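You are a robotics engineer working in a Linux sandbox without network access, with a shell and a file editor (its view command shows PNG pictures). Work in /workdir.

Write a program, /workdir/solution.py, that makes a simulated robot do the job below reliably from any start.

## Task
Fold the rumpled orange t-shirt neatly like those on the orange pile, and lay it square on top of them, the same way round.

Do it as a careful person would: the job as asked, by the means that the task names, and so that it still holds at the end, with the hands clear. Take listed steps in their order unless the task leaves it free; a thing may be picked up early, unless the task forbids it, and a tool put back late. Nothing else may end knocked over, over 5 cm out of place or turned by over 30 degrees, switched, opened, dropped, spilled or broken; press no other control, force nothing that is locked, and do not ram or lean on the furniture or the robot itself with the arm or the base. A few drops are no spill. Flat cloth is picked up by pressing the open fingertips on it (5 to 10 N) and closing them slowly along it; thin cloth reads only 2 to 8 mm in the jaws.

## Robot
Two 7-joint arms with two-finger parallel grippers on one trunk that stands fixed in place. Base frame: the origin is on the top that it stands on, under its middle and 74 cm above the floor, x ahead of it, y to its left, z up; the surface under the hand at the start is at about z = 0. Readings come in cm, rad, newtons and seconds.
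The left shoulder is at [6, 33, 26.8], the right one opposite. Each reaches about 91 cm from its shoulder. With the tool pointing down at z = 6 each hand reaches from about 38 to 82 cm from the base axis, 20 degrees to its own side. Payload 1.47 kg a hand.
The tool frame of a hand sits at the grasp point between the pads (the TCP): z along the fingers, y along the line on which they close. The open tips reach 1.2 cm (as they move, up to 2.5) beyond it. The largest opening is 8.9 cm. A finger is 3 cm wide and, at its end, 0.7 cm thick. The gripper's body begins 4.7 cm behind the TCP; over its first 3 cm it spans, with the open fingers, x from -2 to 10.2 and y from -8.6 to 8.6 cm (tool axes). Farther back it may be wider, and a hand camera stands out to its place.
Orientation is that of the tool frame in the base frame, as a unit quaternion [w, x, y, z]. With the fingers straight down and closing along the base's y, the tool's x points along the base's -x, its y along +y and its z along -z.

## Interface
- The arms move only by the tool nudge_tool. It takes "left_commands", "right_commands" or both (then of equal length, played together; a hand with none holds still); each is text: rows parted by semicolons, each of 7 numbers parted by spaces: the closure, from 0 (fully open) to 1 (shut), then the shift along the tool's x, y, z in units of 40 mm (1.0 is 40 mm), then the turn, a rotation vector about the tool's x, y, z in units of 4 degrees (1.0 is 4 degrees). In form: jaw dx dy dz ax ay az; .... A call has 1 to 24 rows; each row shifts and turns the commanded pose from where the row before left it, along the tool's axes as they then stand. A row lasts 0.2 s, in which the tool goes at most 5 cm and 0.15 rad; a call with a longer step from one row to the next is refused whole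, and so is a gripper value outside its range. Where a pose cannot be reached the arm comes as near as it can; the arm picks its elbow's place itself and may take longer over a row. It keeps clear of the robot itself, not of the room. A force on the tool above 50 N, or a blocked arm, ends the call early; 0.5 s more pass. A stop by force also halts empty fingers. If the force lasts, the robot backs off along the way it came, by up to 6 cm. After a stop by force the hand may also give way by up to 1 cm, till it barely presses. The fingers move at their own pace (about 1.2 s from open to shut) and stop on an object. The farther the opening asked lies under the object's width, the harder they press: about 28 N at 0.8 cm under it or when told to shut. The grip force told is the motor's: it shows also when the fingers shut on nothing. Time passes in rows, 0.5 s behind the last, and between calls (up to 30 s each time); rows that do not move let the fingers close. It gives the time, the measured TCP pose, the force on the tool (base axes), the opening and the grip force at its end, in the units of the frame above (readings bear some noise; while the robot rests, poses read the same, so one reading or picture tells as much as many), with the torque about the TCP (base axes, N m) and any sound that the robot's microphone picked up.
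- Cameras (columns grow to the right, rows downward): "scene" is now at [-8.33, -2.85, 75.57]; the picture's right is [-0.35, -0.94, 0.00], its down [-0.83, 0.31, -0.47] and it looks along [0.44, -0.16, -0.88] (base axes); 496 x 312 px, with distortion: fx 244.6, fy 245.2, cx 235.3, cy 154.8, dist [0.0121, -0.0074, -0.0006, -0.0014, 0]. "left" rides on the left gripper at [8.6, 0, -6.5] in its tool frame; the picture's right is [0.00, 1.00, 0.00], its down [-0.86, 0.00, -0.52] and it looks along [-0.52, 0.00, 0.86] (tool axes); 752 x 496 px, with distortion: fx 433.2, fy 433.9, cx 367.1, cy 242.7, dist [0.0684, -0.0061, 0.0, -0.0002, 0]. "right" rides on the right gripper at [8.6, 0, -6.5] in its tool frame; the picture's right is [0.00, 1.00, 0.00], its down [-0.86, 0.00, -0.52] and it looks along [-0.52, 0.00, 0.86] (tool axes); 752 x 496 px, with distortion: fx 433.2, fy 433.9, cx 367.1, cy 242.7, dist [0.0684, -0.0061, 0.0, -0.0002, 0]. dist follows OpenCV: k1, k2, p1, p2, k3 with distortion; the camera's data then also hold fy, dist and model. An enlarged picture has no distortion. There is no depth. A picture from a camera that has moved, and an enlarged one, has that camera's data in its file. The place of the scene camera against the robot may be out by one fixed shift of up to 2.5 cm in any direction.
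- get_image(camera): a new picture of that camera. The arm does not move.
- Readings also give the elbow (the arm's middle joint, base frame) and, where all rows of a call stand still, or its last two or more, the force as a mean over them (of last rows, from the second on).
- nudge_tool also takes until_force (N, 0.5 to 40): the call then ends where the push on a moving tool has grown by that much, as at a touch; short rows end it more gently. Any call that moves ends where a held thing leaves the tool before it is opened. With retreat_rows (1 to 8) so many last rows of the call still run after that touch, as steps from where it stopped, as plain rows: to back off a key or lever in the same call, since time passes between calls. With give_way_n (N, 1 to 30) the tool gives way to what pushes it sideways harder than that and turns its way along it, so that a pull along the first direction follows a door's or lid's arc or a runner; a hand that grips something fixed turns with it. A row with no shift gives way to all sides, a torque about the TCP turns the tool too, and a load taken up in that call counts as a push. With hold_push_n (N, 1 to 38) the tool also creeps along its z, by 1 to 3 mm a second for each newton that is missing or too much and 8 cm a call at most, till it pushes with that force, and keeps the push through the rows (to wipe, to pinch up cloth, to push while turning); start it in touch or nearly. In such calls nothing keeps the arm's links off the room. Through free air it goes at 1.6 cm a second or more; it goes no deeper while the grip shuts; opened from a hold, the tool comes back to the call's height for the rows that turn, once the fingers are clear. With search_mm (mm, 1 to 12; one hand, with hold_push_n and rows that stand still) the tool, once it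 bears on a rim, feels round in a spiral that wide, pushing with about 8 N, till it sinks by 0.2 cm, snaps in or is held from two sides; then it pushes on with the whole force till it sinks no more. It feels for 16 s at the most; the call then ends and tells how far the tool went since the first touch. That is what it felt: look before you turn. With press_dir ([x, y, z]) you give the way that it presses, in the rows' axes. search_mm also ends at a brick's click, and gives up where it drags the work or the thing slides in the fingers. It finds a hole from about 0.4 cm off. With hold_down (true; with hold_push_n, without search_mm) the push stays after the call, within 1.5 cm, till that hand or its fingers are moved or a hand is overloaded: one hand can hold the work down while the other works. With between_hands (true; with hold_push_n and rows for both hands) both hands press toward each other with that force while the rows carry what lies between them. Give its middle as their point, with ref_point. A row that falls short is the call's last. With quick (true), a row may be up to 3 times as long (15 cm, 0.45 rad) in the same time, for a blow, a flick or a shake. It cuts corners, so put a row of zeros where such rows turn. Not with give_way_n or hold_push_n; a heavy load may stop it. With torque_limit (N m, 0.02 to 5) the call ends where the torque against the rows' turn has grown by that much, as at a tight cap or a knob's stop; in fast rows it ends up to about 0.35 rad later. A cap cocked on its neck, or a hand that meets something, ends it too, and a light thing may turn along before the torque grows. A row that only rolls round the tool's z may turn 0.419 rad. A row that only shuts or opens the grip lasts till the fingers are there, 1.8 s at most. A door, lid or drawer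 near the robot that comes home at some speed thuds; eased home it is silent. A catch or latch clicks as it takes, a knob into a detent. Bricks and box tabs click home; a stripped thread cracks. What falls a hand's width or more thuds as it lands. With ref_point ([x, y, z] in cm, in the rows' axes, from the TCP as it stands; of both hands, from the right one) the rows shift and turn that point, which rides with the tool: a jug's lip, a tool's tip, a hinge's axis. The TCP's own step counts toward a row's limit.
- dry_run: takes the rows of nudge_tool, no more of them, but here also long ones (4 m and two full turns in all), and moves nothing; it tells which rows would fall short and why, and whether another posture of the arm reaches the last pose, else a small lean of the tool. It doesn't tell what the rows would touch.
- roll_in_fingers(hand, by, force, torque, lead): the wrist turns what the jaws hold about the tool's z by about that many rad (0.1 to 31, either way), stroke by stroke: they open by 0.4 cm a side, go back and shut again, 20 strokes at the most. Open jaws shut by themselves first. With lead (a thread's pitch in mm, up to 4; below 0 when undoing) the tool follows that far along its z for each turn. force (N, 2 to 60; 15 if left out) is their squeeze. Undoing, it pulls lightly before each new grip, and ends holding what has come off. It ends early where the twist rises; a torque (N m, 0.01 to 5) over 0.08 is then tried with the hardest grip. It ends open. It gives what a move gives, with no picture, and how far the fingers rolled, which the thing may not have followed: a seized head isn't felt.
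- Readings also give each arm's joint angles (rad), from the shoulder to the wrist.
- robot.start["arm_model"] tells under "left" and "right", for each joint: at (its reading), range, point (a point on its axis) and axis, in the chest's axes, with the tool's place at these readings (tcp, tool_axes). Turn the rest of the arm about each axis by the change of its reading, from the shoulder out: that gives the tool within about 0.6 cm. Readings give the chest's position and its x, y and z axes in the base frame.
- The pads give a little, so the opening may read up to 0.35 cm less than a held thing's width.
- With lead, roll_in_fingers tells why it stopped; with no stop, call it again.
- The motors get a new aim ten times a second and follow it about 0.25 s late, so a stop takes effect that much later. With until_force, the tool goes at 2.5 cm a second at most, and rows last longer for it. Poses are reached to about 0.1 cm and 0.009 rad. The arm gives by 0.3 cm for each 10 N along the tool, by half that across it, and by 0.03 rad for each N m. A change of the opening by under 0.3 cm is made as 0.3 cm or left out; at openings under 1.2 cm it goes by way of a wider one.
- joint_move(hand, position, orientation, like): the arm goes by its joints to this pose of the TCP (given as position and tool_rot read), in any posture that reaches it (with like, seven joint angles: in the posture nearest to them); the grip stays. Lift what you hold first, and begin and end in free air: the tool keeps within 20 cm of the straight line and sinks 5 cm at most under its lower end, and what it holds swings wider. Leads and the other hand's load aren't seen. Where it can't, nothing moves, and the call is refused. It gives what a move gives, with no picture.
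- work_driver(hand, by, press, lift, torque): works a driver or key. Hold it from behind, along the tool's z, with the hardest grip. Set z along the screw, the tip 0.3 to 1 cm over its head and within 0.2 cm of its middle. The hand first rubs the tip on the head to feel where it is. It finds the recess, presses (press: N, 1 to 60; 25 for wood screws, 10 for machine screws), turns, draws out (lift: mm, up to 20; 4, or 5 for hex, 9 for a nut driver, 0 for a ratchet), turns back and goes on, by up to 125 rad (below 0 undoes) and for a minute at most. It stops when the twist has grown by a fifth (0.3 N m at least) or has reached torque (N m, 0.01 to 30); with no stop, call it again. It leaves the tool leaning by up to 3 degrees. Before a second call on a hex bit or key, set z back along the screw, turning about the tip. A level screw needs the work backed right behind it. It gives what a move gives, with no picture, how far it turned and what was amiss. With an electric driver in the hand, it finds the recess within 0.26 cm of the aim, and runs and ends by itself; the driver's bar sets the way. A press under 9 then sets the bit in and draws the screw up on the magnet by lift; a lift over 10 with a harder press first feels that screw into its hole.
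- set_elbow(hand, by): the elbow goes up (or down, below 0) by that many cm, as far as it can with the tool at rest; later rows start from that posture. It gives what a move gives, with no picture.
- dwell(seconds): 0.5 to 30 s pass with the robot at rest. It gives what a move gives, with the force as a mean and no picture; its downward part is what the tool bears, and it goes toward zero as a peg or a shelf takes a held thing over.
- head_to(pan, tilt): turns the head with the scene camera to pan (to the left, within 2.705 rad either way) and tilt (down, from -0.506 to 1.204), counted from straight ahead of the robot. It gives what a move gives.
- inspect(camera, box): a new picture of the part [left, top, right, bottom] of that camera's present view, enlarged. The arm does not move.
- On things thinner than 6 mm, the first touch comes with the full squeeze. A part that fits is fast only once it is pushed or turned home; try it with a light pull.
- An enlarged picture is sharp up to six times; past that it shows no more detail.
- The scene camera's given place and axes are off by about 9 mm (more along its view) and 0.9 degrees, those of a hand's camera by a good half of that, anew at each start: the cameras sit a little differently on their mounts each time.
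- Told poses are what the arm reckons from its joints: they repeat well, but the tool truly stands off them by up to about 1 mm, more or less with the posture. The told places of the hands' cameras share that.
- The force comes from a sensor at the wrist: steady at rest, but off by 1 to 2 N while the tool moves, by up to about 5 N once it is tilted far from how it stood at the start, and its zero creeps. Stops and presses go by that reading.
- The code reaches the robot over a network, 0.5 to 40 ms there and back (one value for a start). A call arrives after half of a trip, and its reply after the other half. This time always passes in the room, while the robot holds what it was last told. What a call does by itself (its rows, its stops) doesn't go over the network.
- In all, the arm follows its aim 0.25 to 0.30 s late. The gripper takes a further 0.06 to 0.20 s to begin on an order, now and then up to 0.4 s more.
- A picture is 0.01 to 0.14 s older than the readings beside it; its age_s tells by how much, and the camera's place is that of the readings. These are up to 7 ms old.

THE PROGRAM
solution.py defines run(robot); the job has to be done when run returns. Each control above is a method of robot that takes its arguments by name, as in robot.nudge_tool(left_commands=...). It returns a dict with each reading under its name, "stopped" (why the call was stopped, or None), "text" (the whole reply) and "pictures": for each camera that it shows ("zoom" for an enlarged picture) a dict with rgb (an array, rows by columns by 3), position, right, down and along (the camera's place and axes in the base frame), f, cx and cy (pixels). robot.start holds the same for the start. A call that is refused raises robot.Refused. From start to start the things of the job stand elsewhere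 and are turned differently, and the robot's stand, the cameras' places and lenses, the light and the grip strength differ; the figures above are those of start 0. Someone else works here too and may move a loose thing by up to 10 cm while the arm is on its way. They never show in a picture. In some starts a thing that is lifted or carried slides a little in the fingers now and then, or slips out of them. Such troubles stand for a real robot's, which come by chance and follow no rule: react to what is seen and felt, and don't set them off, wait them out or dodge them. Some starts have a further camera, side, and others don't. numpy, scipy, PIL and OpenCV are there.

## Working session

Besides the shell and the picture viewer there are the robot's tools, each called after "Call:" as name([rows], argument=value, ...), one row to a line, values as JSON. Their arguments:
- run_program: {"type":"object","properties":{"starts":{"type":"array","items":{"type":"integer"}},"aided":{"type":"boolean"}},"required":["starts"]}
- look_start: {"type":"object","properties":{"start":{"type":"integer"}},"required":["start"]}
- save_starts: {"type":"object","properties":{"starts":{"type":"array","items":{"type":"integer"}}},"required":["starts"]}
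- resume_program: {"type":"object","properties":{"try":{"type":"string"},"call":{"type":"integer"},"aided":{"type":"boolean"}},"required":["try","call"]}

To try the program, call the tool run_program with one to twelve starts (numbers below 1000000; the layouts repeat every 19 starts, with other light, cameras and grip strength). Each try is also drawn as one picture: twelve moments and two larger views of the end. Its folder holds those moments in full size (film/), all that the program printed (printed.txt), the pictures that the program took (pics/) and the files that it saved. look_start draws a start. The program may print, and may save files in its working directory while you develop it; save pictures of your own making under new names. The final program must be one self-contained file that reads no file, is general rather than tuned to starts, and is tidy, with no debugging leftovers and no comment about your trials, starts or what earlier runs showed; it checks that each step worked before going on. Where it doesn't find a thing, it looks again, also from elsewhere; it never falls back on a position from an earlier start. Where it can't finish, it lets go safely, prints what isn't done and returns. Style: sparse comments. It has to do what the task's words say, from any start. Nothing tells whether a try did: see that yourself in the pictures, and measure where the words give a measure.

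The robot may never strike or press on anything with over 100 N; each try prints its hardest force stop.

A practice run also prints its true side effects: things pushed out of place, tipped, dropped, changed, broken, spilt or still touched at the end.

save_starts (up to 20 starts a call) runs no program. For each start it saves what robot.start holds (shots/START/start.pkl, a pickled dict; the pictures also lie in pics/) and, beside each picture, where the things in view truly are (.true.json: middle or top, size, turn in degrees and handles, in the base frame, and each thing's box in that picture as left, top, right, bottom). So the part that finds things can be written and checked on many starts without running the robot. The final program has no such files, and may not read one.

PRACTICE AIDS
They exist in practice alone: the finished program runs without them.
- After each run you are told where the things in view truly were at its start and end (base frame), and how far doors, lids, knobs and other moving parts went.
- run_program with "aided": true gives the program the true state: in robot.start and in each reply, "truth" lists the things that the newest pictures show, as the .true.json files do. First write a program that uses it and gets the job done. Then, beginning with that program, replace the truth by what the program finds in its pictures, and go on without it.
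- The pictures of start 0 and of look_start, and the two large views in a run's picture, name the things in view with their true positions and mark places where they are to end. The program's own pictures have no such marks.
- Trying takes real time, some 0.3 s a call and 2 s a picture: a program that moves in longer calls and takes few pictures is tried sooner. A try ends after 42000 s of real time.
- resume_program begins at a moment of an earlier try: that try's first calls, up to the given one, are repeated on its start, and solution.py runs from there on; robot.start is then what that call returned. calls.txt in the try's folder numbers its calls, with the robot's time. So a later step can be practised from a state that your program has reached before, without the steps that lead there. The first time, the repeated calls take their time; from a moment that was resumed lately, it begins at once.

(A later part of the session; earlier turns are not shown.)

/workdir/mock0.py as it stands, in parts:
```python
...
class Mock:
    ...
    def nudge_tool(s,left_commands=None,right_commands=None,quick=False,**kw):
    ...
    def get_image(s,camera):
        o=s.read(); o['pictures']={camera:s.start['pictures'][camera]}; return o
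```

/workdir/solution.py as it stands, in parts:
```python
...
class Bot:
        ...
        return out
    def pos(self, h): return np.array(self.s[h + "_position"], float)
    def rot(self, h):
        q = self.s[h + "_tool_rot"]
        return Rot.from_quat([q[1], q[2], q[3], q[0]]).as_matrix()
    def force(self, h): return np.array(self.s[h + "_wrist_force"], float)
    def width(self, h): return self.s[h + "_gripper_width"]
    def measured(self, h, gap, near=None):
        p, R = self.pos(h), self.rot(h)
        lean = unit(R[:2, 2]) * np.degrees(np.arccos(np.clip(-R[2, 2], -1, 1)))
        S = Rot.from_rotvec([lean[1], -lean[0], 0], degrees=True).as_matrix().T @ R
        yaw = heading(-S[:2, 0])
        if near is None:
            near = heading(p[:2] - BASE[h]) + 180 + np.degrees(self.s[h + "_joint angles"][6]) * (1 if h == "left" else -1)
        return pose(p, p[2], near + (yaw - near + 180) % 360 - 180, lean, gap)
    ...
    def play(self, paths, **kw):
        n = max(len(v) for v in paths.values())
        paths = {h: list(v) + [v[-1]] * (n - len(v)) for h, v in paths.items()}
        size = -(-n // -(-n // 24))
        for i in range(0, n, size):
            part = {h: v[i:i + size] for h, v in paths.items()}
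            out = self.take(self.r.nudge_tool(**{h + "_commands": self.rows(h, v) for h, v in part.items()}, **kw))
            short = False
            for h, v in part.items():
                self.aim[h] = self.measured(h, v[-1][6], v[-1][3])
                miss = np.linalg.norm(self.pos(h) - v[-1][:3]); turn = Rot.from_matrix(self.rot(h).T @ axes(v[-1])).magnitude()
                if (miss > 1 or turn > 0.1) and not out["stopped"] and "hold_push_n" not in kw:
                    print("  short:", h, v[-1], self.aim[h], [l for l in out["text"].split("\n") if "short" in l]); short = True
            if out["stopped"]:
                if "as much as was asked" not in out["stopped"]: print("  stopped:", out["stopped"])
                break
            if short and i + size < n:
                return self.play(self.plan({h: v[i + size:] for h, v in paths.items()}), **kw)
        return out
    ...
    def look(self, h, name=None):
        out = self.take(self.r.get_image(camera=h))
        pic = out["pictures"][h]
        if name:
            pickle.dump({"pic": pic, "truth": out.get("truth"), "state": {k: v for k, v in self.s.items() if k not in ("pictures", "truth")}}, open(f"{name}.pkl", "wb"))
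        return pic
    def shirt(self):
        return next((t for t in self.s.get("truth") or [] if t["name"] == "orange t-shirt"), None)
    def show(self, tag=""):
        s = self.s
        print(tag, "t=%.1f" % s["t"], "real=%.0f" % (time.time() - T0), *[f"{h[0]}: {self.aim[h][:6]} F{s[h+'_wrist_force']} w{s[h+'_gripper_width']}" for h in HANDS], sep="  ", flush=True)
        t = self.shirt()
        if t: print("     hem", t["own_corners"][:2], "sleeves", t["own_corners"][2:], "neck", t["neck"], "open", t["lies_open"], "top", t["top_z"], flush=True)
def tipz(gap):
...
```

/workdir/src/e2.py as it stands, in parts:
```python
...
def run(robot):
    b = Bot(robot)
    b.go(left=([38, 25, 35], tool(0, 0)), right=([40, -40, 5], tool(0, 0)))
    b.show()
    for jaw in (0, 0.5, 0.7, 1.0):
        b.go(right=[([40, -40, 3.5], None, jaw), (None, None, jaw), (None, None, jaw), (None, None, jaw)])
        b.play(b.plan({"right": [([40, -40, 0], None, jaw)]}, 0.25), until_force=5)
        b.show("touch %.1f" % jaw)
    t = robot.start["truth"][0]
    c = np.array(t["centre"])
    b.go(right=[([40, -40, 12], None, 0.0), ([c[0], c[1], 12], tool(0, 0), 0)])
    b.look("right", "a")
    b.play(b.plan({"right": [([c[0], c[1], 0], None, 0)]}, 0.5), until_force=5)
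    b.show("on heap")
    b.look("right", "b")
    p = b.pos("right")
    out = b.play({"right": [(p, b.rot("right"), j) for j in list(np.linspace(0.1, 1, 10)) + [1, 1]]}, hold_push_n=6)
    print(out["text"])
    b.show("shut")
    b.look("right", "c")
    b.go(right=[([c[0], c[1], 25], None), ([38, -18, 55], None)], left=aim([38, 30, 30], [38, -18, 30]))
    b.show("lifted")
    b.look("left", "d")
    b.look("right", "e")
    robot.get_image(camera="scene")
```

View /workdir/tmp/m.png

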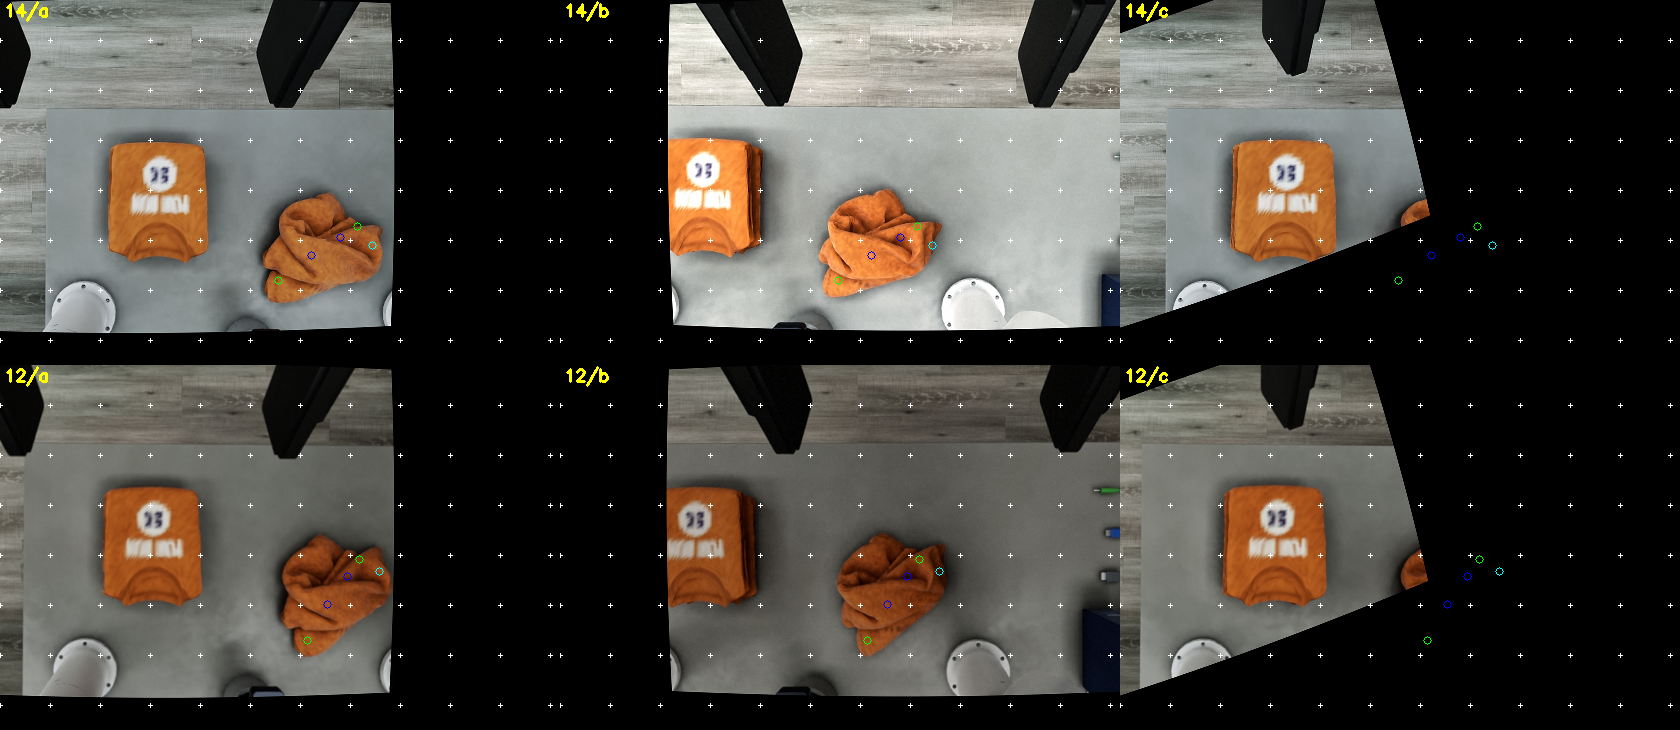

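```bash
cd /workdir
cat > src/base2.py <<'E'
import time, pickle
import numpy as np
import cv2
from scipy.spatial.transform import Rotation as Rot

HANDS = ("left", "right")
BASE = {"left": np.array([6.0, 33.0]), "right": np.array([6.0, -33.0])}
DOWN = np.diag([-1.0, 1.0, -1.0])
SPAN = 8.88
TIP = 2.43
T0 = time.time()
np.set_printoptions(precision=1, suppress=True, linewidth=200)
LOG = open("log.txt", "w")
def log(*a): print(*a, file=LOG, flush=True)

def unit(v):
    v = np.asarray(v, float)
    return v / (np.linalg.norm(v) + 1e-9)

def heading(v):
    return float(np.degrees(np.arctan2(v[1], v[0])))

def way(deg):
    return np.array([np.cos(np.radians(deg)), np.sin(np.radians(deg))])

def across(v):
    return np.array([-v[1], v[0]])

def pose(xy, z, yaw, lean=(0, 0), gap=SPAN):
    """Place of the shut fingertips, yaw, lean of the fingers toward x and y (degrees), opening."""
    return np.array([xy[0], xy[1], z, yaw, lean[0], lean[1], gap], float)

def axes(p):
    return (Rot.from_rotvec([p[5], -p[4], 0], degrees=True) * Rot.from_euler("z", p[3], degrees=True)).as_matrix() @ DOWN

def change(p, xy=None, z=None, yaw=None, lean=None, gap=None):
    p = p.copy()
    for part, v in ((slice(0, 2), xy), (2, z), (3, yaw), (slice(4, 6), lean), (6, gap)):
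        if v is not None:
            p[part] = v
    return p

def yaw_for(h, xy, close_dir, prefer=None):
    mid = heading(np.asarray(xy) - BASE[h]) + 180 if prefer is None else prefer
    return mid + (heading(close_dir) + 90 - mid + 90) % 180 - 90

LEANS = np.arange(-60, 80, 0.25)
def in_reach(h, p):
    """The pose with its lean changed as little as the arm's reach demands."""
    d = p[:2] - BASE[h]
    r, out = np.linalg.norm(d), unit(d)
    s, c = np.sin(np.radians(LEANS)), np.cos(np.radians(LEANS))
    far, high = r - 29.3 * s - 7.6 * c, p[2] + 29.3 * c - 7.6 * s - 26.8
    miss = np.maximum(np.hypot(far, high) - 62.3, 0) + np.maximum(15.5 - far, 0)
    want = p[4:6] @ out
    best = LEANS[np.argmin(miss * 100 + np.abs(LEANS - want))]
    return change(p, lean=p[4:6] + out * (best - want))

def tip_height(p):
    """Height of the pose at which the lower fingertip meets the table."""
    R = axes(p)
    back = TIP - np.interp(p[6], [0, 2.7, 4.5, 6.5, 8.88], [2.43, 2.5, 2.36, 2.0, 1.22])
    return back * R[2, 2] + abs(R[2, 1]) * (p[6] / 2 + 0.6) + abs(R[2, 0]) * 1.0

class Bot:
    def __init__(self, robot):
        self.r = robot
        self.s = dict(robot.start)
        self.aim = {}
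        for h in HANDS:
            w = self.width(h)
            self.aim[h] = self.measured(h, SPAN if w > 8 else 0 if w < 2.2 else w)
    def take(self, out):
        self.s.update(out)
        return out
    def pos(self, h): return np.array(self.s[h + "_position"], float)
    def rot(self, h):
        q = self.s[h + "_tool_rot"]
        return Rot.from_quat([q[1], q[2], q[3], q[0]]).as_matrix()
    def force(self, h): return np.array(self.s[h + "_wrist_force"], float)
    def width(self, h): return self.s[h + "_gripper_width"]
    def measured(self, h, gap, near=None):
        R = self.rot(h)
        p = self.pos(h) + TIP * R[:, 2]
        lean = unit(R[:2, 2]) * np.degrees(np.arccos(np.clip(-R[2, 2], -1, 1)))
        S = Rot.from_rotvec([lean[1], -lean[0], 0], degrees=True).as_matrix().T @ R
        yaw = heading(-S[:2, 0])
        if near is None:
            near = heading(p[:2] - BASE[h]) + 180 + np.degrees(self.s[h + "_joint angles"][6]) * (1 if h == "left" else -1)
        return pose(p, p[2], near + (yaw - near + 180) % 360 - 180, lean, gap)
    def rows(self, h, poses):
        p, R = self.pos(h), self.rot(h)
        out = []
        for q in poses:
            S = axes(q)
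            t = q[:3] - TIP * S[:, 2]
            d = R.T @ (t - p) / 4.0
            a = Rot.from_matrix(R.T @ S).as_rotvec(degrees=True) / 4.0
            out.append(" ".join("%.4f" % v for v in (np.clip(1 - q[6] / SPAN, 0, 1), *d, *a)))
            p, R = t, S
        return "; ".join(out)
    def plan(self, goals, step, turn):
        """Rows from the present poses through the goals, each leg evenly stepped."""
        cur = {h: self.aim[h] for h in goals}
        paths = {h: [] for h in goals}
        t = np.linspace(0, 1, 13)
        for i in range(max(len(v) for v in goals.values())):
            nxt = {h: in_reach(h, v[min(i, len(v) - 1)]) for h, v in goals.items()}
            fine, cost = {}, np.zeros(12)
            for h in goals:
                fine[h] = np.array([cur[h]] + [in_reach(h, cur[h] + (nxt[h] - cur[h]) * k) for k in t[1:]])
                R = Rot.from_matrix([axes(p) for p in fine[h]])
                tcp = fine[h][:, :3] - R.apply([0, 0, TIP])
                cost = np.max([cost, np.linalg.norm(np.diff(tcp, axis=0), axis=1) / step, (R[:-1].inv() * R[1:]).magnitude() / turn], axis=0)
            total = np.r_[0, np.cumsum(cost + 1e-4)]
            at = np.linspace(0, total[-1], int(np.ceil(total[-1])) + 1)[1:]
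            for h in goals:
                paths[h] += list(np.stack([np.interp(at, total, col) for col in fine[h].T], 1))
            cur = nxt
        return paths
    def go(self, step=4.6, kw={}, **goals):
        goals = {h: (v if isinstance(v, list) else [v]) for h, v in goals.items()}
        quick = step > 4.8
        paths = self.plan(goals, step, 0.3 if quick else 0.138)
        while True:
            n = len(next(iter(paths.values())))
            size = -(-n // -(-n // 24))
            out = self.take(self.r.nudge_tool(**{h + "_commands": self.rows(h, v[:size]) for h, v in paths.items()}, **kw, **({"quick": True} if quick else {})))
            for h, v in paths.items():
                last = v[size - 1]
                self.aim[h] = self.measured(h, last[6], last[3])
                if np.abs(self.aim[h] - last)[:6].max() > 2 and not out["stopped"] and not kw:
                    log("  short:", h, last, self.aim[h], [l for l in out["text"].split("\n") if "short" in l])
            if out["stopped"]:
                log("  stopped:", out["stopped"])
            if out["stopped"] or size == n:
                return out
            rest = {h: v[size:] for h, v in paths.items()}
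            paths = self.plan(rest, 14 if quick else 4.95, 0.43 if quick else 0.148)
    def look(self, h, name=None):
        out = self.take(self.r.get_image(camera=h))
        pic = out["pictures"][h]
        if name:
            pickle.dump({"pic": pic, "truth": out.get("truth"), "state": {k: v for k, v in self.s.items() if k not in ("pictures", "truth")}}, open(f"{name}.pkl", "wb"))
        return pic
    def thing(self, name):
        return max((t for t in self.s.get("truth") or [] if t["name"] == name), key=lambda t: t["centre"][2], default=None)
    def shirt(self): return self.thing("orange t-shirt")
    def show(self, tag=""):
        s = self.s
        log(tag, "t=%.1f" % s["t"], "real=%.0f" % (time.time() - T0), *[f"{h[0]}: {self.aim[h][:6]} F{s[h+'_wrist_force']} w{s[h+'_gripper_width']}" for h in HANDS])
        t = self.shirt()
        if t: log("     hem", t["own_corners"][:2], "sleeves", t["own_corners"][2:], "neck", t["neck"], "open", t["lies_open"], "top", t["top_z"])
E
cat > src/e6.py <<'E'

def pinch(b, spots, press=0.05, tag="pinch"):
    spots = {h: in_reach(h, p) for h, p in spots.items()}
    b.go(step=10, **{h: [change(p, z=max(12, min(b.aim[h][2], 20))), change(p, z=5), change(p, z=5)] for h, p in spots.items()})
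    paths = {}
    for h, p in spots.items():
        on = lambda g, up: change(p, z=tip_height(change(p, gap=g)) + up, gap=g)
        paths[h] = [on(p[6], 1.6), on(p[6], press + 0.45), on(p[6], press + 0.1)] + [on(g, press) for g in np.linspace(p[6], 0, 6)[1:]] + [on(0, press)]
    b.go(**paths)
    b.show(tag)

def above(b, tag):
    goals = {"left": pose([44, 20], 44, 150, (14, -14)), "right": pose([46, -18], 48, 180, (18, 0))}
    b.go(step=10, **{h: [change(b.aim[h], z=max(b.aim[h][2], 12)), g, g] for h, g in goals.items()})
    b.look("right", tag + "_r"); b.look("left", tag + "_l")
    b.show(tag)

def opening(p, gap=4, slide=(0, 0)):
    return [change(p, gap=gap / 2), change(p, gap=gap), change(p, gap=gap), change(p, xy=p[:2] + slide, z=p[2] + 1, gap=gap), change(p, xy=p[:2] + slide, z=p[2] + 5, gap=gap)]

def keypoints(b):
    t = b.shirt()
    return np.array(t["own_corners"])[:, :2], np.array(t["neck"][:2]), np.array(t["centre"][:2])

def pair_pinch(b, A, B, mid, tag, inset=1.0, depth=0.3):
    """left takes A, right takes B, closing across the chord"""
    along = unit(A - B); n = across(along); n = n * np.sign(n @ (mid - (A + B) / 2))
    spots = {}
    for h, P, s in (("left", A, -1), ("right", B, 1)):
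        xy = P + along * s * inset + n * depth
        spots[h] = pose(xy, 0, yaw_for(h, xy, n), gap=4.5)
    pinch(b, spots, tag=tag)
    return n

def corner_pinch(b, A, B, mid, tag, depth=0.3):
    spots = {}
    for h, P in (("left", A), ("right", B)):
        out = unit(P - mid); xy = P - out * depth
        spots[h] = pose(xy, 0, yaw_for(h, xy, out), gap=4.5)
    pinch(b, spots, tag=tag)

def place_pair(b, mid, z, width, tilt, lean=(0, 0)):
    d = way(90 + tilt)
    return {h: pose(np.array(mid) + s * d * width / 2, z, yaw_for(h, np.array(mid) + s * d * width / 2, across(d)), lean, 0) for h, s in (("left", 1), ("right", -1))}

def spread_lay(b, guess, end_right, tilt, tag, edge=True, E=62.5):
    w = np.linalg.norm(b.aim["left"][:2] - b.aim["right"][:2])
    up = place_pair(b, [42, -12], 46, max(w - 2, min(guess - 6, w + 15)), 0)
    for h in HANDS: up[h][3] = yaw_for(h, up[h][:2], [1, 0], b.aim[h][3] * 0.7 + 0.3 * (heading(up[h][:2] - BASE[h]) + 180))
    b.go(step=7, **{h: [change(b.aim[h], z=14), up[h], up[h]] for h in HANDS})
    b.show(tag + " up")
    b.go(kw={"until_force": 3}, step=2, **{h: change(up[h], xy=up[h][:2] + [0, s * 7]) for h, s in (("left", 1), ("right", -1))})
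    b.show(tag + " taut")
    for h in HANDS: b.look(h, tag + "_held_" + h)
    w = np.linalg.norm(b.aim["left"][:2] - b.aim["right"][:2]) - 1.5
    log("width", w + 1.5)
    d = way(90 + tilt); n = way(tilt)
    end = np.array(end_right) + d * w / 2
    def at(mid, z, tl, lean):
        q = place_pair(b, mid, z, w, tl, lean)
        return {h: change(q[h], yaw=up[h][3] + tl) for h in HANDS}
    if edge:
        legs = [at([E - 2, end[1] + 3], 42, 0, (20, 0)), at([E + 2, end[1] + 5], 9, 0, (25, 0)), at(end + n * 12, 4, tilt, n * 20), at(end, 1.0, tilt, n * 20)]
    else:
        legs = [at([E - 2, end[1] + 3], 44, 0, (20, 0)), at([E - 2, end[1] + 5], 34, 0, (25, 0)), at(end + n * 12, 9, tilt, n * 20), at(end, 1.0, tilt, n * 20)]
    b.go(step=6.5, **{h: [l[h] for l in legs] + opening(in_reach(h, legs[-1][h]), slide=-n * 1.5) for h in HANDS})
    above(b, tag)

def frame(b):
    C, neck, c = keypoints(b)
    hem = C[:2].mean(0); up = unit(neck - hem)
    side = across(up); side = side * np.sign(side[0])
    return hem, up, side, np.linalg.norm(neck - hem)

def side_points(b, far):
    C, neck, c = keypoints(b)
    i = int(C[1, 0] + C[3, 0] > C[0, 0] + C[2, 0]) if far else int(C[1, 0] + C[3, 0] <= C[0, 0] + C[2, 0])
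    return C[2 + i] + unit(C[2 + i] - c) * 1.0, C[i], c

def fold_side(b, F, far, tag, high, lean):
    hem, up, side, L = F
    s = side if far else -side
    S, H, c = side_points(b, far)
    A, B = (S, H) if S[1] > H[1] else (H, S)
    pair_pinch(b, A, B, c, tag + " pinch")
    paths = {}
    for h in HANDS:
        p = b.aim[h]; d = (p[:2] - hem) @ s - 9.2
        foot = p[:2] - s * d
        paths[h] = [change(p, xy=foot + s * d * np.cos(a), z=0.5 + high * d * np.sin(a) + 1.0 * a / np.pi, lean=s * lean * a / np.pi) for a in np.linspace(0, np.pi, 9)[1:]]
        paths[h] += opening(in_reach(h, paths[h][-1]), slide=-s * 1.5)
    b.go(step=6, **paths)
    above(b, tag)

def slide(b, F, shift, turn, tag):
    hem, up, side, L = F
    pts = {"left": hem + up * (L - 7), "right": hem + up * 8}
    if up[1] < 0: pts = {"left": pts["right"], "right": pts["left"]}
    spots = {h: in_reach(h, pose(p, 0, yaw_for(h, p, side), gap=SPAN)) for h, p in pts.items()}
    b.go(step=10, **{h: [change(p, z=14), change(p, z=2), change(p, z=2)] for h, p in spots.items()})
    b.go(step=1, kw={"hold_push_n": 4}, **{h: [change(p, z=tip_height(p) + 1.2)] * 8 for h, p in spots.items()})
    b.show(tag + " pressed")
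    c = hem + up * L / 2
    R = np.array([way(turn), across(way(turn))]).T
    b.go(step=2.5, **{h: [change(b.aim[h], xy=c + shift + R @ (b.aim[h][:2] - c), yaw=b.aim[h][3] + turn)] for h in HANDS})
    b.show(tag + " slid")
    above(b, tag)

def run(robot):
    b = Bot(robot)
    C, neck, c = keypoints(b)
    V = {(31.0, 2.2): 0, (33.4, -6.4): 1, (41.5, -6.3): 2, (34.1, -6.3): 3, (32.9, 2.6): 4, (34.6, 3.3): 5}[tuple(c)]
    log("variant", V)
    b.go(step=10, left=pose([40, 28], 40, 150, (10, -10)), right=pose([42, -14], 44, 180, (18, 0)))
    b.look("right", "s0_r"); b.look("left", "s0_l")
    pile = b.thing("folded orange t-shirt")
    out = unit(neck - c); xy = neck - out * 0.5
    p = pose(xy, 0, yaw_for("right", xy, out), gap=4.5)
    pinch(b, {"right": p})
    a = change(b.aim["right"], yaw=180)
    top = change(a, xy=[42, -33], z=45)
    end = change(a, xy=[38, 10], z=0.8, lean=(0, -20))
    b.go(step=7, right=[change(b.aim["right"], z=25), top, top, top, change(a, xy=[41, -25], z=30), change(a, xy=[39, 2], z=6, lean=(0, -15)), end] + opening(end, slide=(0, 1.5)), left=pose([36, 40], 42, 150, (10, 0)))
    above(b, "l1")
    C, neck, c = keypoints(b)
    if V in (0, 1, 2, 3):
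        S, H, c = side_points(b, True)
        (corner_pinch if V % 2 else pair_pinch)(b, S, H, c, "p2")
        spread_lay(b, 34, [24, -30], 18, "l2", edge=V < 2)
    else:
        i = 2 if V == 4 else 0
        A, B = sorted(C[i:i + 2], key=lambda p: -(p[0] + p[1]))
        corner_pinch(b, A + unit(A - c) * (V == 4), B + unit(B - c) * (V == 4), c, "p2")
        spread_lay(b, 44 if V == 4 else 29, [22, -30 if V == 4 else -22], 0, "l2")
    if V < 4:
        S, H, c = side_points(b, False)
    else:
        C, neck, c = keypoints(b)
        i = int(C[1, 1] + C[3, 1] > C[0, 1] + C[2, 1]) if V == 4 else int(C[1, 1] + C[3, 1] < C[0, 1] + C[2, 1])
        S, H = C[2 + i] + unit(C[2 + i] - c), C[i]
    if V >= 4 or b.shirt()["lies_open"] < 0.85:
        pair_pinch(b, S, H, c, "p3")
        spread_lay(b, 34, [24, -30], 18, "l3", edge=V % 2 == 0)
    if b.shirt()["lies_open"] < 0.7:
        return
    F = frame(b)
    high, lean = (0.8, 25) if V % 2 == 0 else (0.55, 35)
    fold_side(b, F, False, "f1", high, lean)
    if V in (0, 3):
        slide(b, F, np.array([-4.0, 0]), 0, "sl")
        F = (F[0] + [-4.0, 0],) + F[1:]
    fold_side(b, F, True, "f2", high, lean)
    hem, up, side, L = F
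    if V in (1, 2):
        slide(b, F, np.array([-2.0, 0]), 12, "sl")
        hem, up, side, L = frame(b)
    spots = {}
    for h, s in (("left", 1), ("right", -1)):
        xy = hem + side * s * 7.3 + up * 0.0
        spots[h] = pose(xy, 0, yaw_for(h, xy, up, 180), -side * s * 10, gap=4.5)
    pinch(b, spots, press=0.3, tag="hem pinch")
    paths = {}
    d = (L - 0.5) / 2
    for h, s in (("left", 1), ("right", -1)):
        p = b.aim[h]; foot = p[:2] + up * d
        paths[h] = [change(p, xy=foot - up * d * np.cos(t), z=0.5 + 0.75 * d * np.sin(t) + 2.2 * t / np.pi, lean=-side * s * 10 - up * 25 * t / np.pi) for t in np.linspace(0, np.pi, 13)[1:]]
        paths[h] += opening(in_reach(h, paths[h][-1]), slide=up * 1.5)
    b.go(step=6, **paths)
    above(b, "f3")
    top = hem + up * (L + 1.0)
    spots = {}
    lean = (25, 35, 25, 35, 30, 30)[V]
    for h, s in (("left", -1), ("right", 1)):
        xy = top + side * s * 7.0 - up * 1.0
        spots[h] = pose(xy, 0, yaw_for(h, xy, up, 180), -side * s * 10 - up * lean, gap=6.0)
    b.go(step=10, left=change(spots["left"], xy=spots["left"][:2] + [-3, 12], z=25), right=change(spots["right"], xy=spots["right"][:2] + [4, -8], z=25))
    pinch(b, spots, press=0.05, tag="top pinch")
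    for h in HANDS: b.look(h, "top_" + h)
    n = way(pile["yaw"] - 90); ctr = np.array(pile["centre"][:2])
    rot = (heading(-n) - heading(up) + 180 + 180) % 360 - 180
    def at(h, u, z, lean):
        s = 1 if h == "left" else -1
        return pose(ctr + n * u + across(n) * s * 7.0, z, spots[h][3] + rot, n * lean - across(n) * s * 10, 0)
    half = lambda h, s: pose(top + [4, 4] + way(heading(side) + rot / 2) * s * 7.0, 31, spots[h][3] + rot / 2, -way(heading(side) + rot / 2) * s * 10, 0)
    b.go(step=6, **{h: [change(b.aim[h], xy=b.aim[h][:2] - up * 8, z=16, lean=-side * s * 10), change(b.aim[h], xy=b.aim[h][:2] - up * 8, z=28, lean=-side * s * 10), half(h, s), at(h, 14, 31, 0), at(h, 14, 31, 0)] for h, s in (("left", -1), ("right", 1))})
    b.show("carried")
    for h in HANDS: b.look(h, "car_" + h)
    b.go(step=4, **{h: [at(h, 12, 25, 5), at(h, 2, 17, 15), at(h, -7, 10, 20), at(h, -10, 7.3, 20)] + opening(in_reach(h, at(h, -10, 7.3, 20)), gap=5, slide=-n * 2) for h in HANDS})
    b.show("laid")
    g = pose(ctr + [8, 0], 30, 180, (25, 0))
    b.go(step=10, left=[change(b.aim["left"], z=20), g, g], right=[change(b.aim["right"], z=20), pose([40, -15], 35, 180), pose([40, -15], 35, 180)])
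    b.look("left", "end_l"); b.show("end"); log(b.s.get("truth"))
E
cat src/base2.py src/e6.py > solution.py
cat > tmp/t.py <<'E'
import sys; sys.path.insert(0,'/workdir')
import numpy as np, mock0, solution
solution.log=lambda *a: print(*[str(x)[:200] for x in a]) if not str(a[0]).startswith('     hem') else None
look=solution.Bot.look
def flat(H,tilt):
    up=solution.way(90+tilt); s=solution.way(tilt); hem=np.array(H)+s*15.3
    P=[hem-s*15.3,hem+s*15.3,hem+up*33-s*22.5,hem+up*33+s*22.5]
    return dict(own_corners=[[*p,0] for p in P],neck=[*(hem+up*39),0],centre=[*(hem+up*21),0],lies_open=0.8)
def L(b,h,name=None):
    t=next(t for t in b.r.truth if t['name']=='orange t-shirt')
    if name=='l1_r':
        t.update(own_corners=[[37,-28,0],[45,-26,0],[30,-10,0],[49,-4,0]],neck=[38,9,0],centre=[40,-10,1])
    if name in('l2_r','l3_r'):
        t.update(flat([23,-31],5))
        if name=='l2_r' and s==10: t.update(own_corners=[[56,7,0],[56,-23,0],[22,14,0],[22,-30,0]],neck=[20,-8,0],centre=[38,-8,1])
        if name=='l2_r' and s==15: t.update(own_corners=[[22,7,0],[22,-23,0],[56,14,0],[56,-30,0]],neck=[60,-8,0],centre=[42,-8,1])
    return look(b,h,None)
solution.Bot.look=L
for s in (4,5,6,8,10,15):
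    m=mock0.Mock(s); m.truth=[t for t in m.truth if t['name']!='orange t-shirt']+[next(t for t in m.truth if t['name']=='orange t-shirt')]; m.start['truth']=m.truth
    solution.run(m)
E
cd tmp; python t.py 2>&1 | sed 's/F\[0, 0, 0\]//g' | grep -v "^\[{" | cut -c1-200 | head -150
```

```text
variant 0
pinch t=6.7 real=0 l: [ 40.   28.   40.  150.    9.9 -10. ]  w8.88 r: [ 30.   -8.8   0.1 175.    0.    0. ]  w0.0
l1 t=15.0 real=0 l: [ 44.  20.  44. 150.  14. -14.]  w8.88 r: [ 46.  -18.   48.  180.   17.9  -0. ]  w8.88
   ARMS near -0.5356894229061604
   ARMS near -0.5355350578385352
p2 t=19.4 real=0 l: [49.3 -4.4  0.1 77.9  0.   0. ]  w0.0 r: [ 44.9 -25.    0.1 257.9   0.    0. ]  w0.0
   ARMS near -0.5301449496553277
l2 up t=21.5 real=0 l: [42.   2.  46.  90.   0.9 -0.8]  w0.0 r: [ 42. -26.  46. 270.  -0.   0.]  w0.0
l2 taut t=22.8 real=0 l: [42.  9. 46. 90.  0.  0.]  w0.0 r: [ 42. -33.  46. 270.   0.   0.]  w0.0
width 41.99957671016673
l2 t=30.2 real=0 l: [ 44.  20.  44. 150.  14. -14.]  w8.88 r: [ 46.  -18.   48.  180.   17.9  -0. ]  w8.88
p3 t=34.6 real=1 l: [ 12.6   0.8   0.1 108.6  -0.    0. ]  w0.0 r: [ 23.  -30.    0.2 108.6 -11.1  -2. ]  w0.0
l3 up t=37.1 real=1 l: [42.   3.2 46.  90.   0.2 -0.2]  w0.0 r: [ 42.  -27.2  46.   90.    0.    0. ]  w0.0
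l3 taut t=38.4 real=1 l: [42.  10.2 46.  90.   0.  -0. ]  w0.0 r: [ 42.  -34.2  46.   90.    0.    0. ]  w0.0
width 44.43249487619233
l3 t=45.4 real=1 l: [ 44.  20.  44. 150.  14. -14.]  w8.88 r: [ 46.  -18.   48.  180.   17.9  -0. ]  w8.88
f1 pinch t=49.8 real=1 l: [ 12.6   0.8   0.1 108.6  -0.    0. ]  w0.0 r: [ 23.  -30.    0.2 108.6 -11.1  -2. ]  w0.0
f1 t=54.8 real=1 l: [ 44.  20.  44. 150.  14. -14.]  w8.88 r: [ 46.  -18.   48.  180.   17.9  -0. ]  w8.88
   ARMS near 2.3970898180492455
   ARMS near 2.399717021234366
sl pressed t=59.6 real=1 l: [35.5  2.2 -0.  95.  -0.  -0. ]  w8.88 r: [ 37.5 -21.7  -0.  275.   -0.    0. ]  w8.88
   ARMS near 2.3998865028879575
sl slid t=60.5 real=1 l: [31.5  2.2 -0.  95.  -0.  -0. ]  w8.88 r: [ 33.5 -21.7  -0.  275.   -0.    0. ]  w8.88
   ARMS near 2.399955049979283
sl t=62.8 real=1 l: [ 44.  20.  44. 150.  14. -14.]  w8.88 r: [ 46.  -18.   48.  180.   17.9  -0. ]  w8.88
f2 pinch t=67.2 real=1 l: [58.2  4.8  0.1 81.4  0.  -0. ]  w0.0 r: [ 53.3 -27.3   0.1 261.4   0.    0. ]  w0.0
f2 t=73.4 real=1 l: [ 44.  20.  44. 150.  14. -14.]  w8.88 r: [ 46.  -18.   48.  180.   17.9  -0. ]  w8.88
   ARMS near -0.21486519310275032
   ARMS near 0.09827449387455989
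hem pinch t=78.0 real=1 l: [ 41.5 -29.    0.5 185.   -6.3  -7.3]  w0.0 r: [ 27.  -30.3   0.4 185.   -3.9  -0.9]  w0.0
   ARMS near 0.26926079922973134
   ARMS near 2.5235747285405
f3 t=84.0 real=1 l: [ 44.  20.  44. 150.  14. -14.]  w8.88 r: [ 46.  -18.   48.  180.   17.9  -0. ]  w8.88
   ARMS near 1.1026829291054154
   ARMS near 1.440709452402623
top pinch t=89.1 real=1 l: [ 23.9   8.6   0.3 185.    5.  -14.3]  w0.0 r: [ 37.8   9.8   0.5 185.   -7.7 -25.7]  w0.0
   jump left 0 [ 0.3  0.2 -0.2  0.   0.7 -0.2 -0.6]
   ARMS near 1.2511623453025829
carried t=93.0 real=2 l: [ 45.7  41.8  31.  103.    2.2  -9.8]  w0.0 r: [ 48.8  28.1  31.  103.    7.8  24.1]  w0.0
   ARMS near 2.5290218021055315
laid t=96.9 real=2 l: [ 20.3  35.9  12.3 103.  -14.  -12.6]  w5.0 r: [ 23.5  22.3  12.3 103.   17.2  14.2]  w5.0
end t=98.8 real=2 l: [ 41.6  31.8  30.  180.   25.   -0. ]  w8.88 r: [ 40. -15.  35. 180.   0.  -0.]  w8.88
variant 1
pinch t=6.7 real=2 l: [ 40.   28.1  39.9 150.1   9.9  -9.9]  w8.88 r: [ 34.8 -17.3   0.1 187.5   0.    0. ]  w0.0
l1 t=14.8 real=2 l: [ 44.  20.  44. 150.  14. -14.]  w8.88 r: [ 46.  -18.   48.  180.   17.9  -0. ]  w8.88
p2 t=19.0 real=2 l: [ 49.6  -3.6   0.1 123.7   0.   -0. ]  w0.0 r: [ 44.9 -25.7   0.1 197.4   0.    0. ]  w0.0
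l2 up t=21.1 real=2 l: [42.   2.  46.  90.   0.9 -0.8]  w0.0 r: [ 42. -26.  46. 270.   0.  -0.]  w0.0
l2 taut t=22.4 real=2 l: [42.  9. 46. 90.  0. -0.]  w0.0 r: [ 42. -33.  46. 270.   0.  -0.]  w0.0
width 41.99994593062603
l2 t=29.8 real=2 l: [ 44.  20.  44. 150.  14. -14.]  w8.88 r: [ 46.  -18.   48.  180.   17.9  -0. ]  w8.88
p3 t=34.2 real=2 l: [ 12.6   0.8   0.1 108.6  -0.    0. ]  w0.0 r: [ 23.  -30.    0.2 108.6 -11.1  -2. ]  w0.0
l3 up t=36.7 real=2 l: [42.   3.2 46.  90.   0.2 -0.2]  w0.0 r: [ 42.  -27.2  46.   90.    0.    0. ]  w0.0
l3 taut t=38.0 real=2 l: [42.  10.2 46.  90.   0.  -0. ]  w0.0 r: [ 42.  -34.2  46.   90.    0.    0. ]  w0.0
width 44.4326631018763
l3 t=44.6 real=2 l: [ 44.  20.  44. 150.  14. -14.]  w8.88 r: [ 46.  -18.   48.  180.   17.9  -0. ]  w8.88
f1 pinch t=49.0 real=2 l: [ 12.6   0.8   0.1 108.6  -0.   -0. ]  w0.0 r: [ 23.  -30.    0.2 108.6 -11.1  -2. ]  w0.0
f1 t=54.2 real=2 l: [ 44.  20.  44. 150.  14. -14.]  w8.88 r: [ 46.  -18.   48.  180.   17.9  -0. ]  w8.88
f2 pinch t=58.6 real=2 l: [58.2  4.8  0.1 81.4  0.  -0. ]  w0.0 r: [ 53.3 -27.3   0.1 261.4   0.    0. ]  w0.0
   jump right 5 [ 0.7  0.  -0.7 -0.1 -0.2  0.2  0.2]
   jump right 12 [-0.5  0.2  0.6  0.   0.4 -0.3 -0.2]
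f2 t=63.6 real=3 l: [ 44.  20.  44. 150.  14. -14.]  w8.88 r: [ 46.  -18.   48.  180.   17.9  -0. ]  w8.88
   ARMS near 2.3995862725774195
   ARMS near 2.3992203929451605
sl pressed t=68.4 real=3 l: [35.5  2.2 -0.  95.  -0.  -0. ]  w8.88 r: [ 37.5 -21.7  -0.  275.   -0.    0. ]  w8.88
   ARMS near 2.267599660275657
sl slid t=69.3 real=3 l: [ 30.9   1.7  -0.  107.   -0.   -0. ]  w8.88 r: [ 37.9 -21.2  -0.  287.   -0.   -0. ]  w8.88
   ARMS near 2.3921253060297847
sl t=71.8 real=3 l: [ 44.  20.  44. 150.  14. -14.]  w8.88 r: [ 46.  -18.   48.  180.   17.9  -0. ]  w8.88
   ARMS near 0.7915491916813684
   ARMS near 1.0316189484845664
hem pinch t=76.4 real=3 l: [ 45.5 -29.    0.5 185.   -3.5 -11.1]  w0.0 r: [ 31.  -30.3   0.4 185.    3.7   0.2]  w0.0
   ARMS near 1.218382515587325
   ARMS near 2.4094749713815373
f3 t=82.2 real=3 l: [ 44.  20.  44. 150.  14. -14.]  w8.88 r: [ 46.  -18.   48.  180.   17.9  -0. ]  w8.88
   ARMS near -0.9955694556944543
   ARMS near 0.23260649990204474
top pinch t=87.3 real=3 l: [ 27.9   8.6   0.3 185.    3.8 -23.7]  w0.0 r: [ 41.8   9.8   0.5 185.   -3.6 -31.8]  w0.0
   jump left 0 [ 0.1  0.2 -0.1 -0.1  0.9  0.  -1. ]
   ARMS near 0.8031883691905621
carried t=91.0 real=3 l: [ 44.1  38.4  31.   87.   -0.6 -10. ]  w0.0 r: [43.4 24.4 31.  87.   3.4 14.5]  w0.0
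   ARMS near -5.385305472879693
laid t=94.9 real=3 l: [ 18.2  39.7  12.3  87.   -7.2 -23.6]  w5.0 r: [17.5 25.7 12.3 87.  20.5  9. ]  w5.0
   ARMS near -3.9107583019457266
end t=97.0 real=3 l: [ 37.8  32.1  30.  180.   18.    0.2]  w8.88 r: [ 40. -15.  35. 180.   0.   0.]  w8.88
variant 2
pinch t=6.7 real=3 l: [ 40.   28.   40.  149.9  10.  -10.1]  w8.88 r: [ 41.2 -17.3   0.1 178.5  -0.    0. ]  w0.0
l1 t=14.8 real=3 l: [ 44.  20.  44. 150.  14. -14.]  w8.88 r: [ 46.  -18.   48.  180.   17.9  -0. ]  w8.88
   ARMS near -0.5361295427654404
   ARMS near -0.5363447356589459
p2 t=19.2 real=3 l: [49.3 -4.4  0.1 77.9 -0.  -0. ]  w0.0 r: [ 44.9 -25.    0.1 257.9   0.    0. ]  w0.0
   ARMS near -0.5304981497330647
l2 up t=21.3 real=3 l: [42.   2.  46.  90.   0.9 -0.8]  w0.0 r: [ 42. -26.  46. 270.  -0.   0.]  w0.0
l2 taut t=22.6 real=3 l: [42.  9. 46. 90.  0. -0.]  w0.0 r: [ 42. -33.  46. 270.   0.   0.]  w0.0
width 41.999699712698046
l2 t=29.4 real=4 l: [ 44.  20.  44. 150.  14. -14.]  w8.88 r: [ 46.  -18.   48.  180.   17.9  -0. ]  w8.88
p3 t=33.8 real=4 l: [ 12.6   0.8   0.1 108.6   0.   -0. ]  w0.0 r: [ 23.  -30.    0.2 108.6 -11.1  -2. ]  w0.0
l3 up t=36.3 real=4 l: [42.   3.2 46.  90.   0.2 -0.2]  w0.0 r: [ 42.  -27.2  46.   90.    0.    0. ]  w0.0
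l3 taut t=37.6 real=4 l: [42.  10.2 46.  90.   0.  -0. ]  w0.0 r: [ 42.  -34.2  46.   90.    0.    0. ]  w0.0
width 44.432570473253186
l3 t=44.6 real=4 l: [ 44.  20.  44. 150.  14. -14.]  w8.88 r: [ 46.  -18.   48.  180.   17.9  -0. ]  w8.88
f1 pinch t=49.0 real=4 l: [ 12.6   0.8   0.1 108.6   0.   -0. ]  w0.0 r: [ 23.  -30.    0.2 108.6 -11.1  -2. ]  w0.0
f1 t=54.0 real=4 l: [ 44.  20.  44. 150.  14. -14.]  w8.88 r: [ 46.  -18.   48.  180.   17.9  -0. ]  w8.88
f2 pinch t=58.4 real=4 l: [58.2  4.8  0.1 81.4  0.  -0. ]  w0.0 r: [ 53.3 -27.3   0.1 261.4   0.    0. ]  w0.0
   jump right 12 [-0.7  0.2  0.8  0.   0.4 -0.3 -0.3]
f2 t=63.4 real=4 l: [ 44.  20.  44. 150.  14. -14.]  w8.88 r: [ 46.  -18.   48.  180.   17.9  -0. ]  w8.88
   ARMS near 2.397058211374784
   ARMS near 2.3994550642211294
sl pressed t=68.2 real=4 l: [35.5  2.2 -0.  95.  -0.  -0. ]  w8.88 r: [ 37.5 -21.7  -0.  275.   -0.   -0. ]  w8.88
   ARMS near 2.2678541238338568
sl slid t=69.1 real=4 l: [ 30.9   1.7  -0.  107.   -0.   -0. ]  w8.88 r: [ 37.9 -21.2  -0.  287.   -0.   -0. ]  w8.88
   ARMS near 2.3992870531349038
sl t=71.6 real=4 l: [ 44.  20.  44. 150.  14. -14.]  w8.88 r: [ 46.  -18.   48.  180.   17.9  -0. ]  w8.88
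   ARMS near 0.7918189627386942
   ARMS near 1.0313307991755396
hem pinch t=76.2 real=4 l: [ 45.5 -29.    0.5 185.   -3.5 -11.1]  w0.0 r: [ 31.  -30.3   0.4 185.    3.7   0.2]  w0.0
   ARMS near 1.2178688867593719
   ARMS near 2.4106145461330044
f3 t=82.0 real=4 l: [ 44.  20.  44. 150.  14. -14.]  w8.88 r: [ 46.  -18.   48.  180.   17.9  -0. ]  w8.88
   ARMS near 0.83186076883631
   ARMS near 1.7877399811735826
top pinch t=87.1 real=4 l: [ 27.9   8.6   0.4 185.    8.3 -19.7]  w0.0 r: [ 41.8   9.8   0.5 185.   -7.8 -25.8]  w0.0
   jump left 0 [ 0.4  0.2 -0.3 -0.1  1.3 -0.1 -1.3]
   ARMS near 0.899045447252008
carried t=91.2 real=4 l: [ 55.8  39.2  31.   88.   -0.3 -10. ]  w0.0 r: [55.3 25.2 31.  88.  12.9 24.8]  w0.0
   ARMS near 2.481455507263507
laid t=95.1 real=4 l: [ 29.9  40.1  12.3  88.    7.8 -14. ]  w5.0 r: [29.4 26.1 12.3 88.  20.3  9.2]  w5.0
end t=97.2 real=5 l: [ 49.6  32.7  30.  180.   25.   -0. ]  w8.88 r: [ 40. -15.  35. 180.   0.  -0.]  w8.88
variant 3
pinch t=6.7 real=5 l: [ 40.   28.1  40.  150.1   9.9  -9.9]  w8.88 r: [ 38.6 -16.3   0.1 204.1  -0.   -0. ]  w0.0
l1 t=14.8 real=5 l: [ 44.  20.  44. 150.  14. -14.]  w8.88 r: [ 46.  -18.   48.  180.   17.9  -0. ]  w8.88
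p2 t=19.0 real=5 l: [ 49.6  -3.6   0.1 123.7   0.    0. ]  w0.0 r: [ 44.9 -25.7   0.1 197.4  -0.    0. ]  w0.0
l2 up t=21.1 real=5 l: [42.   2.  46.  90.   0.9 -0.8]  w0.0 r: [ 42. -26.  46. 270.  -0.   0.]  w0.0
l2 taut t=22.4 real=5 l: [42.  9. 46. 90.  0. -0.]  w0.0 r: [ 42. -33.  46. 270.   0.  -0.]  w0.0
width 42.00042008821027
l2 t=29.2 real=5 l: [ 44.  20.  44. 150.  14. -14.]  w8.88 r: [ 46.  -18.   48.  180.   17.9  -0. ]  w8.88
p3 t=33.6 real=5 l: [ 12.6   0.8   0.1 108.6   0.   -0. ]  w0.0 r: [ 23.  -30.    0.2 108.6 -11.1  -2. ]  w0.0
l3 up t=36.1 real=5 l: [42.   3.2 46.  90.   0.2 -0.2]  w0.0 r: [ 42.  -27.2  46.   90.    0.    0. ]  w0.0
l3 taut t=37.4 real=5 l: [42.  10.2 46.  90.   0.  -0. ]  w0.0 r: [ 42.  -34.2  46.   90.    0.    0. ]  w0.0
width 44.43236322598308
l3 t=44.0 real=5 l: [ 44.  20.  44. 150.  14. -14.]  w8.88 r: [ 46.  -18.   48.  180.   17.9  -0. ]  w8.88
f1 pinch t=48.4 real=5 l: [ 12.6   0.8   0.1 108.6   0.   -0. ]  w0.0 r: [ 23.  -30.    0.2 108.6 -11.1  -2. ]  w0.0
f1 t=53.6 real=5 l: [ 44.  20.  44. 150.  14. -14.]  w8.88 r: [ 46.  -18.   48.  180.   17.9  -0. ]  w8.88
   ARMS near 2.4000266525963223
   ARMS near 2.399881032752738
sl pressed t=58.4 real=5 l: [35.5  2.2 -0.  95.  -0.  -0. ]  w8.88 r: [ 37.5 -21.7  -0.  275.    0.    0. ]  w8.88
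   ARMS near 2.400063077285518
sl slid t=59.3 real=5 l: [31.5  2.2 -0.  95.  -0.  -0. ]  w8.88 r: [ 33.5 -21.7  -0.  275.    0.   -0. ]  w8.88
   ARMS near 2.4009128751630655
sl t=61.6 real=5 l: [ 44.  20.  44. 150.  14. -14.]  w8.88 r: [ 46.  -18.   48.  180.   17.9  -0. ]  w8.88
f2 pinch t=66.0 real=5 l: [58.2  4.8  0.1 81.4 -0.  -0. ]  w0.0 r: [ 53.3 -27.3   0.1 261.4   0.    0. ]  w0.0
```

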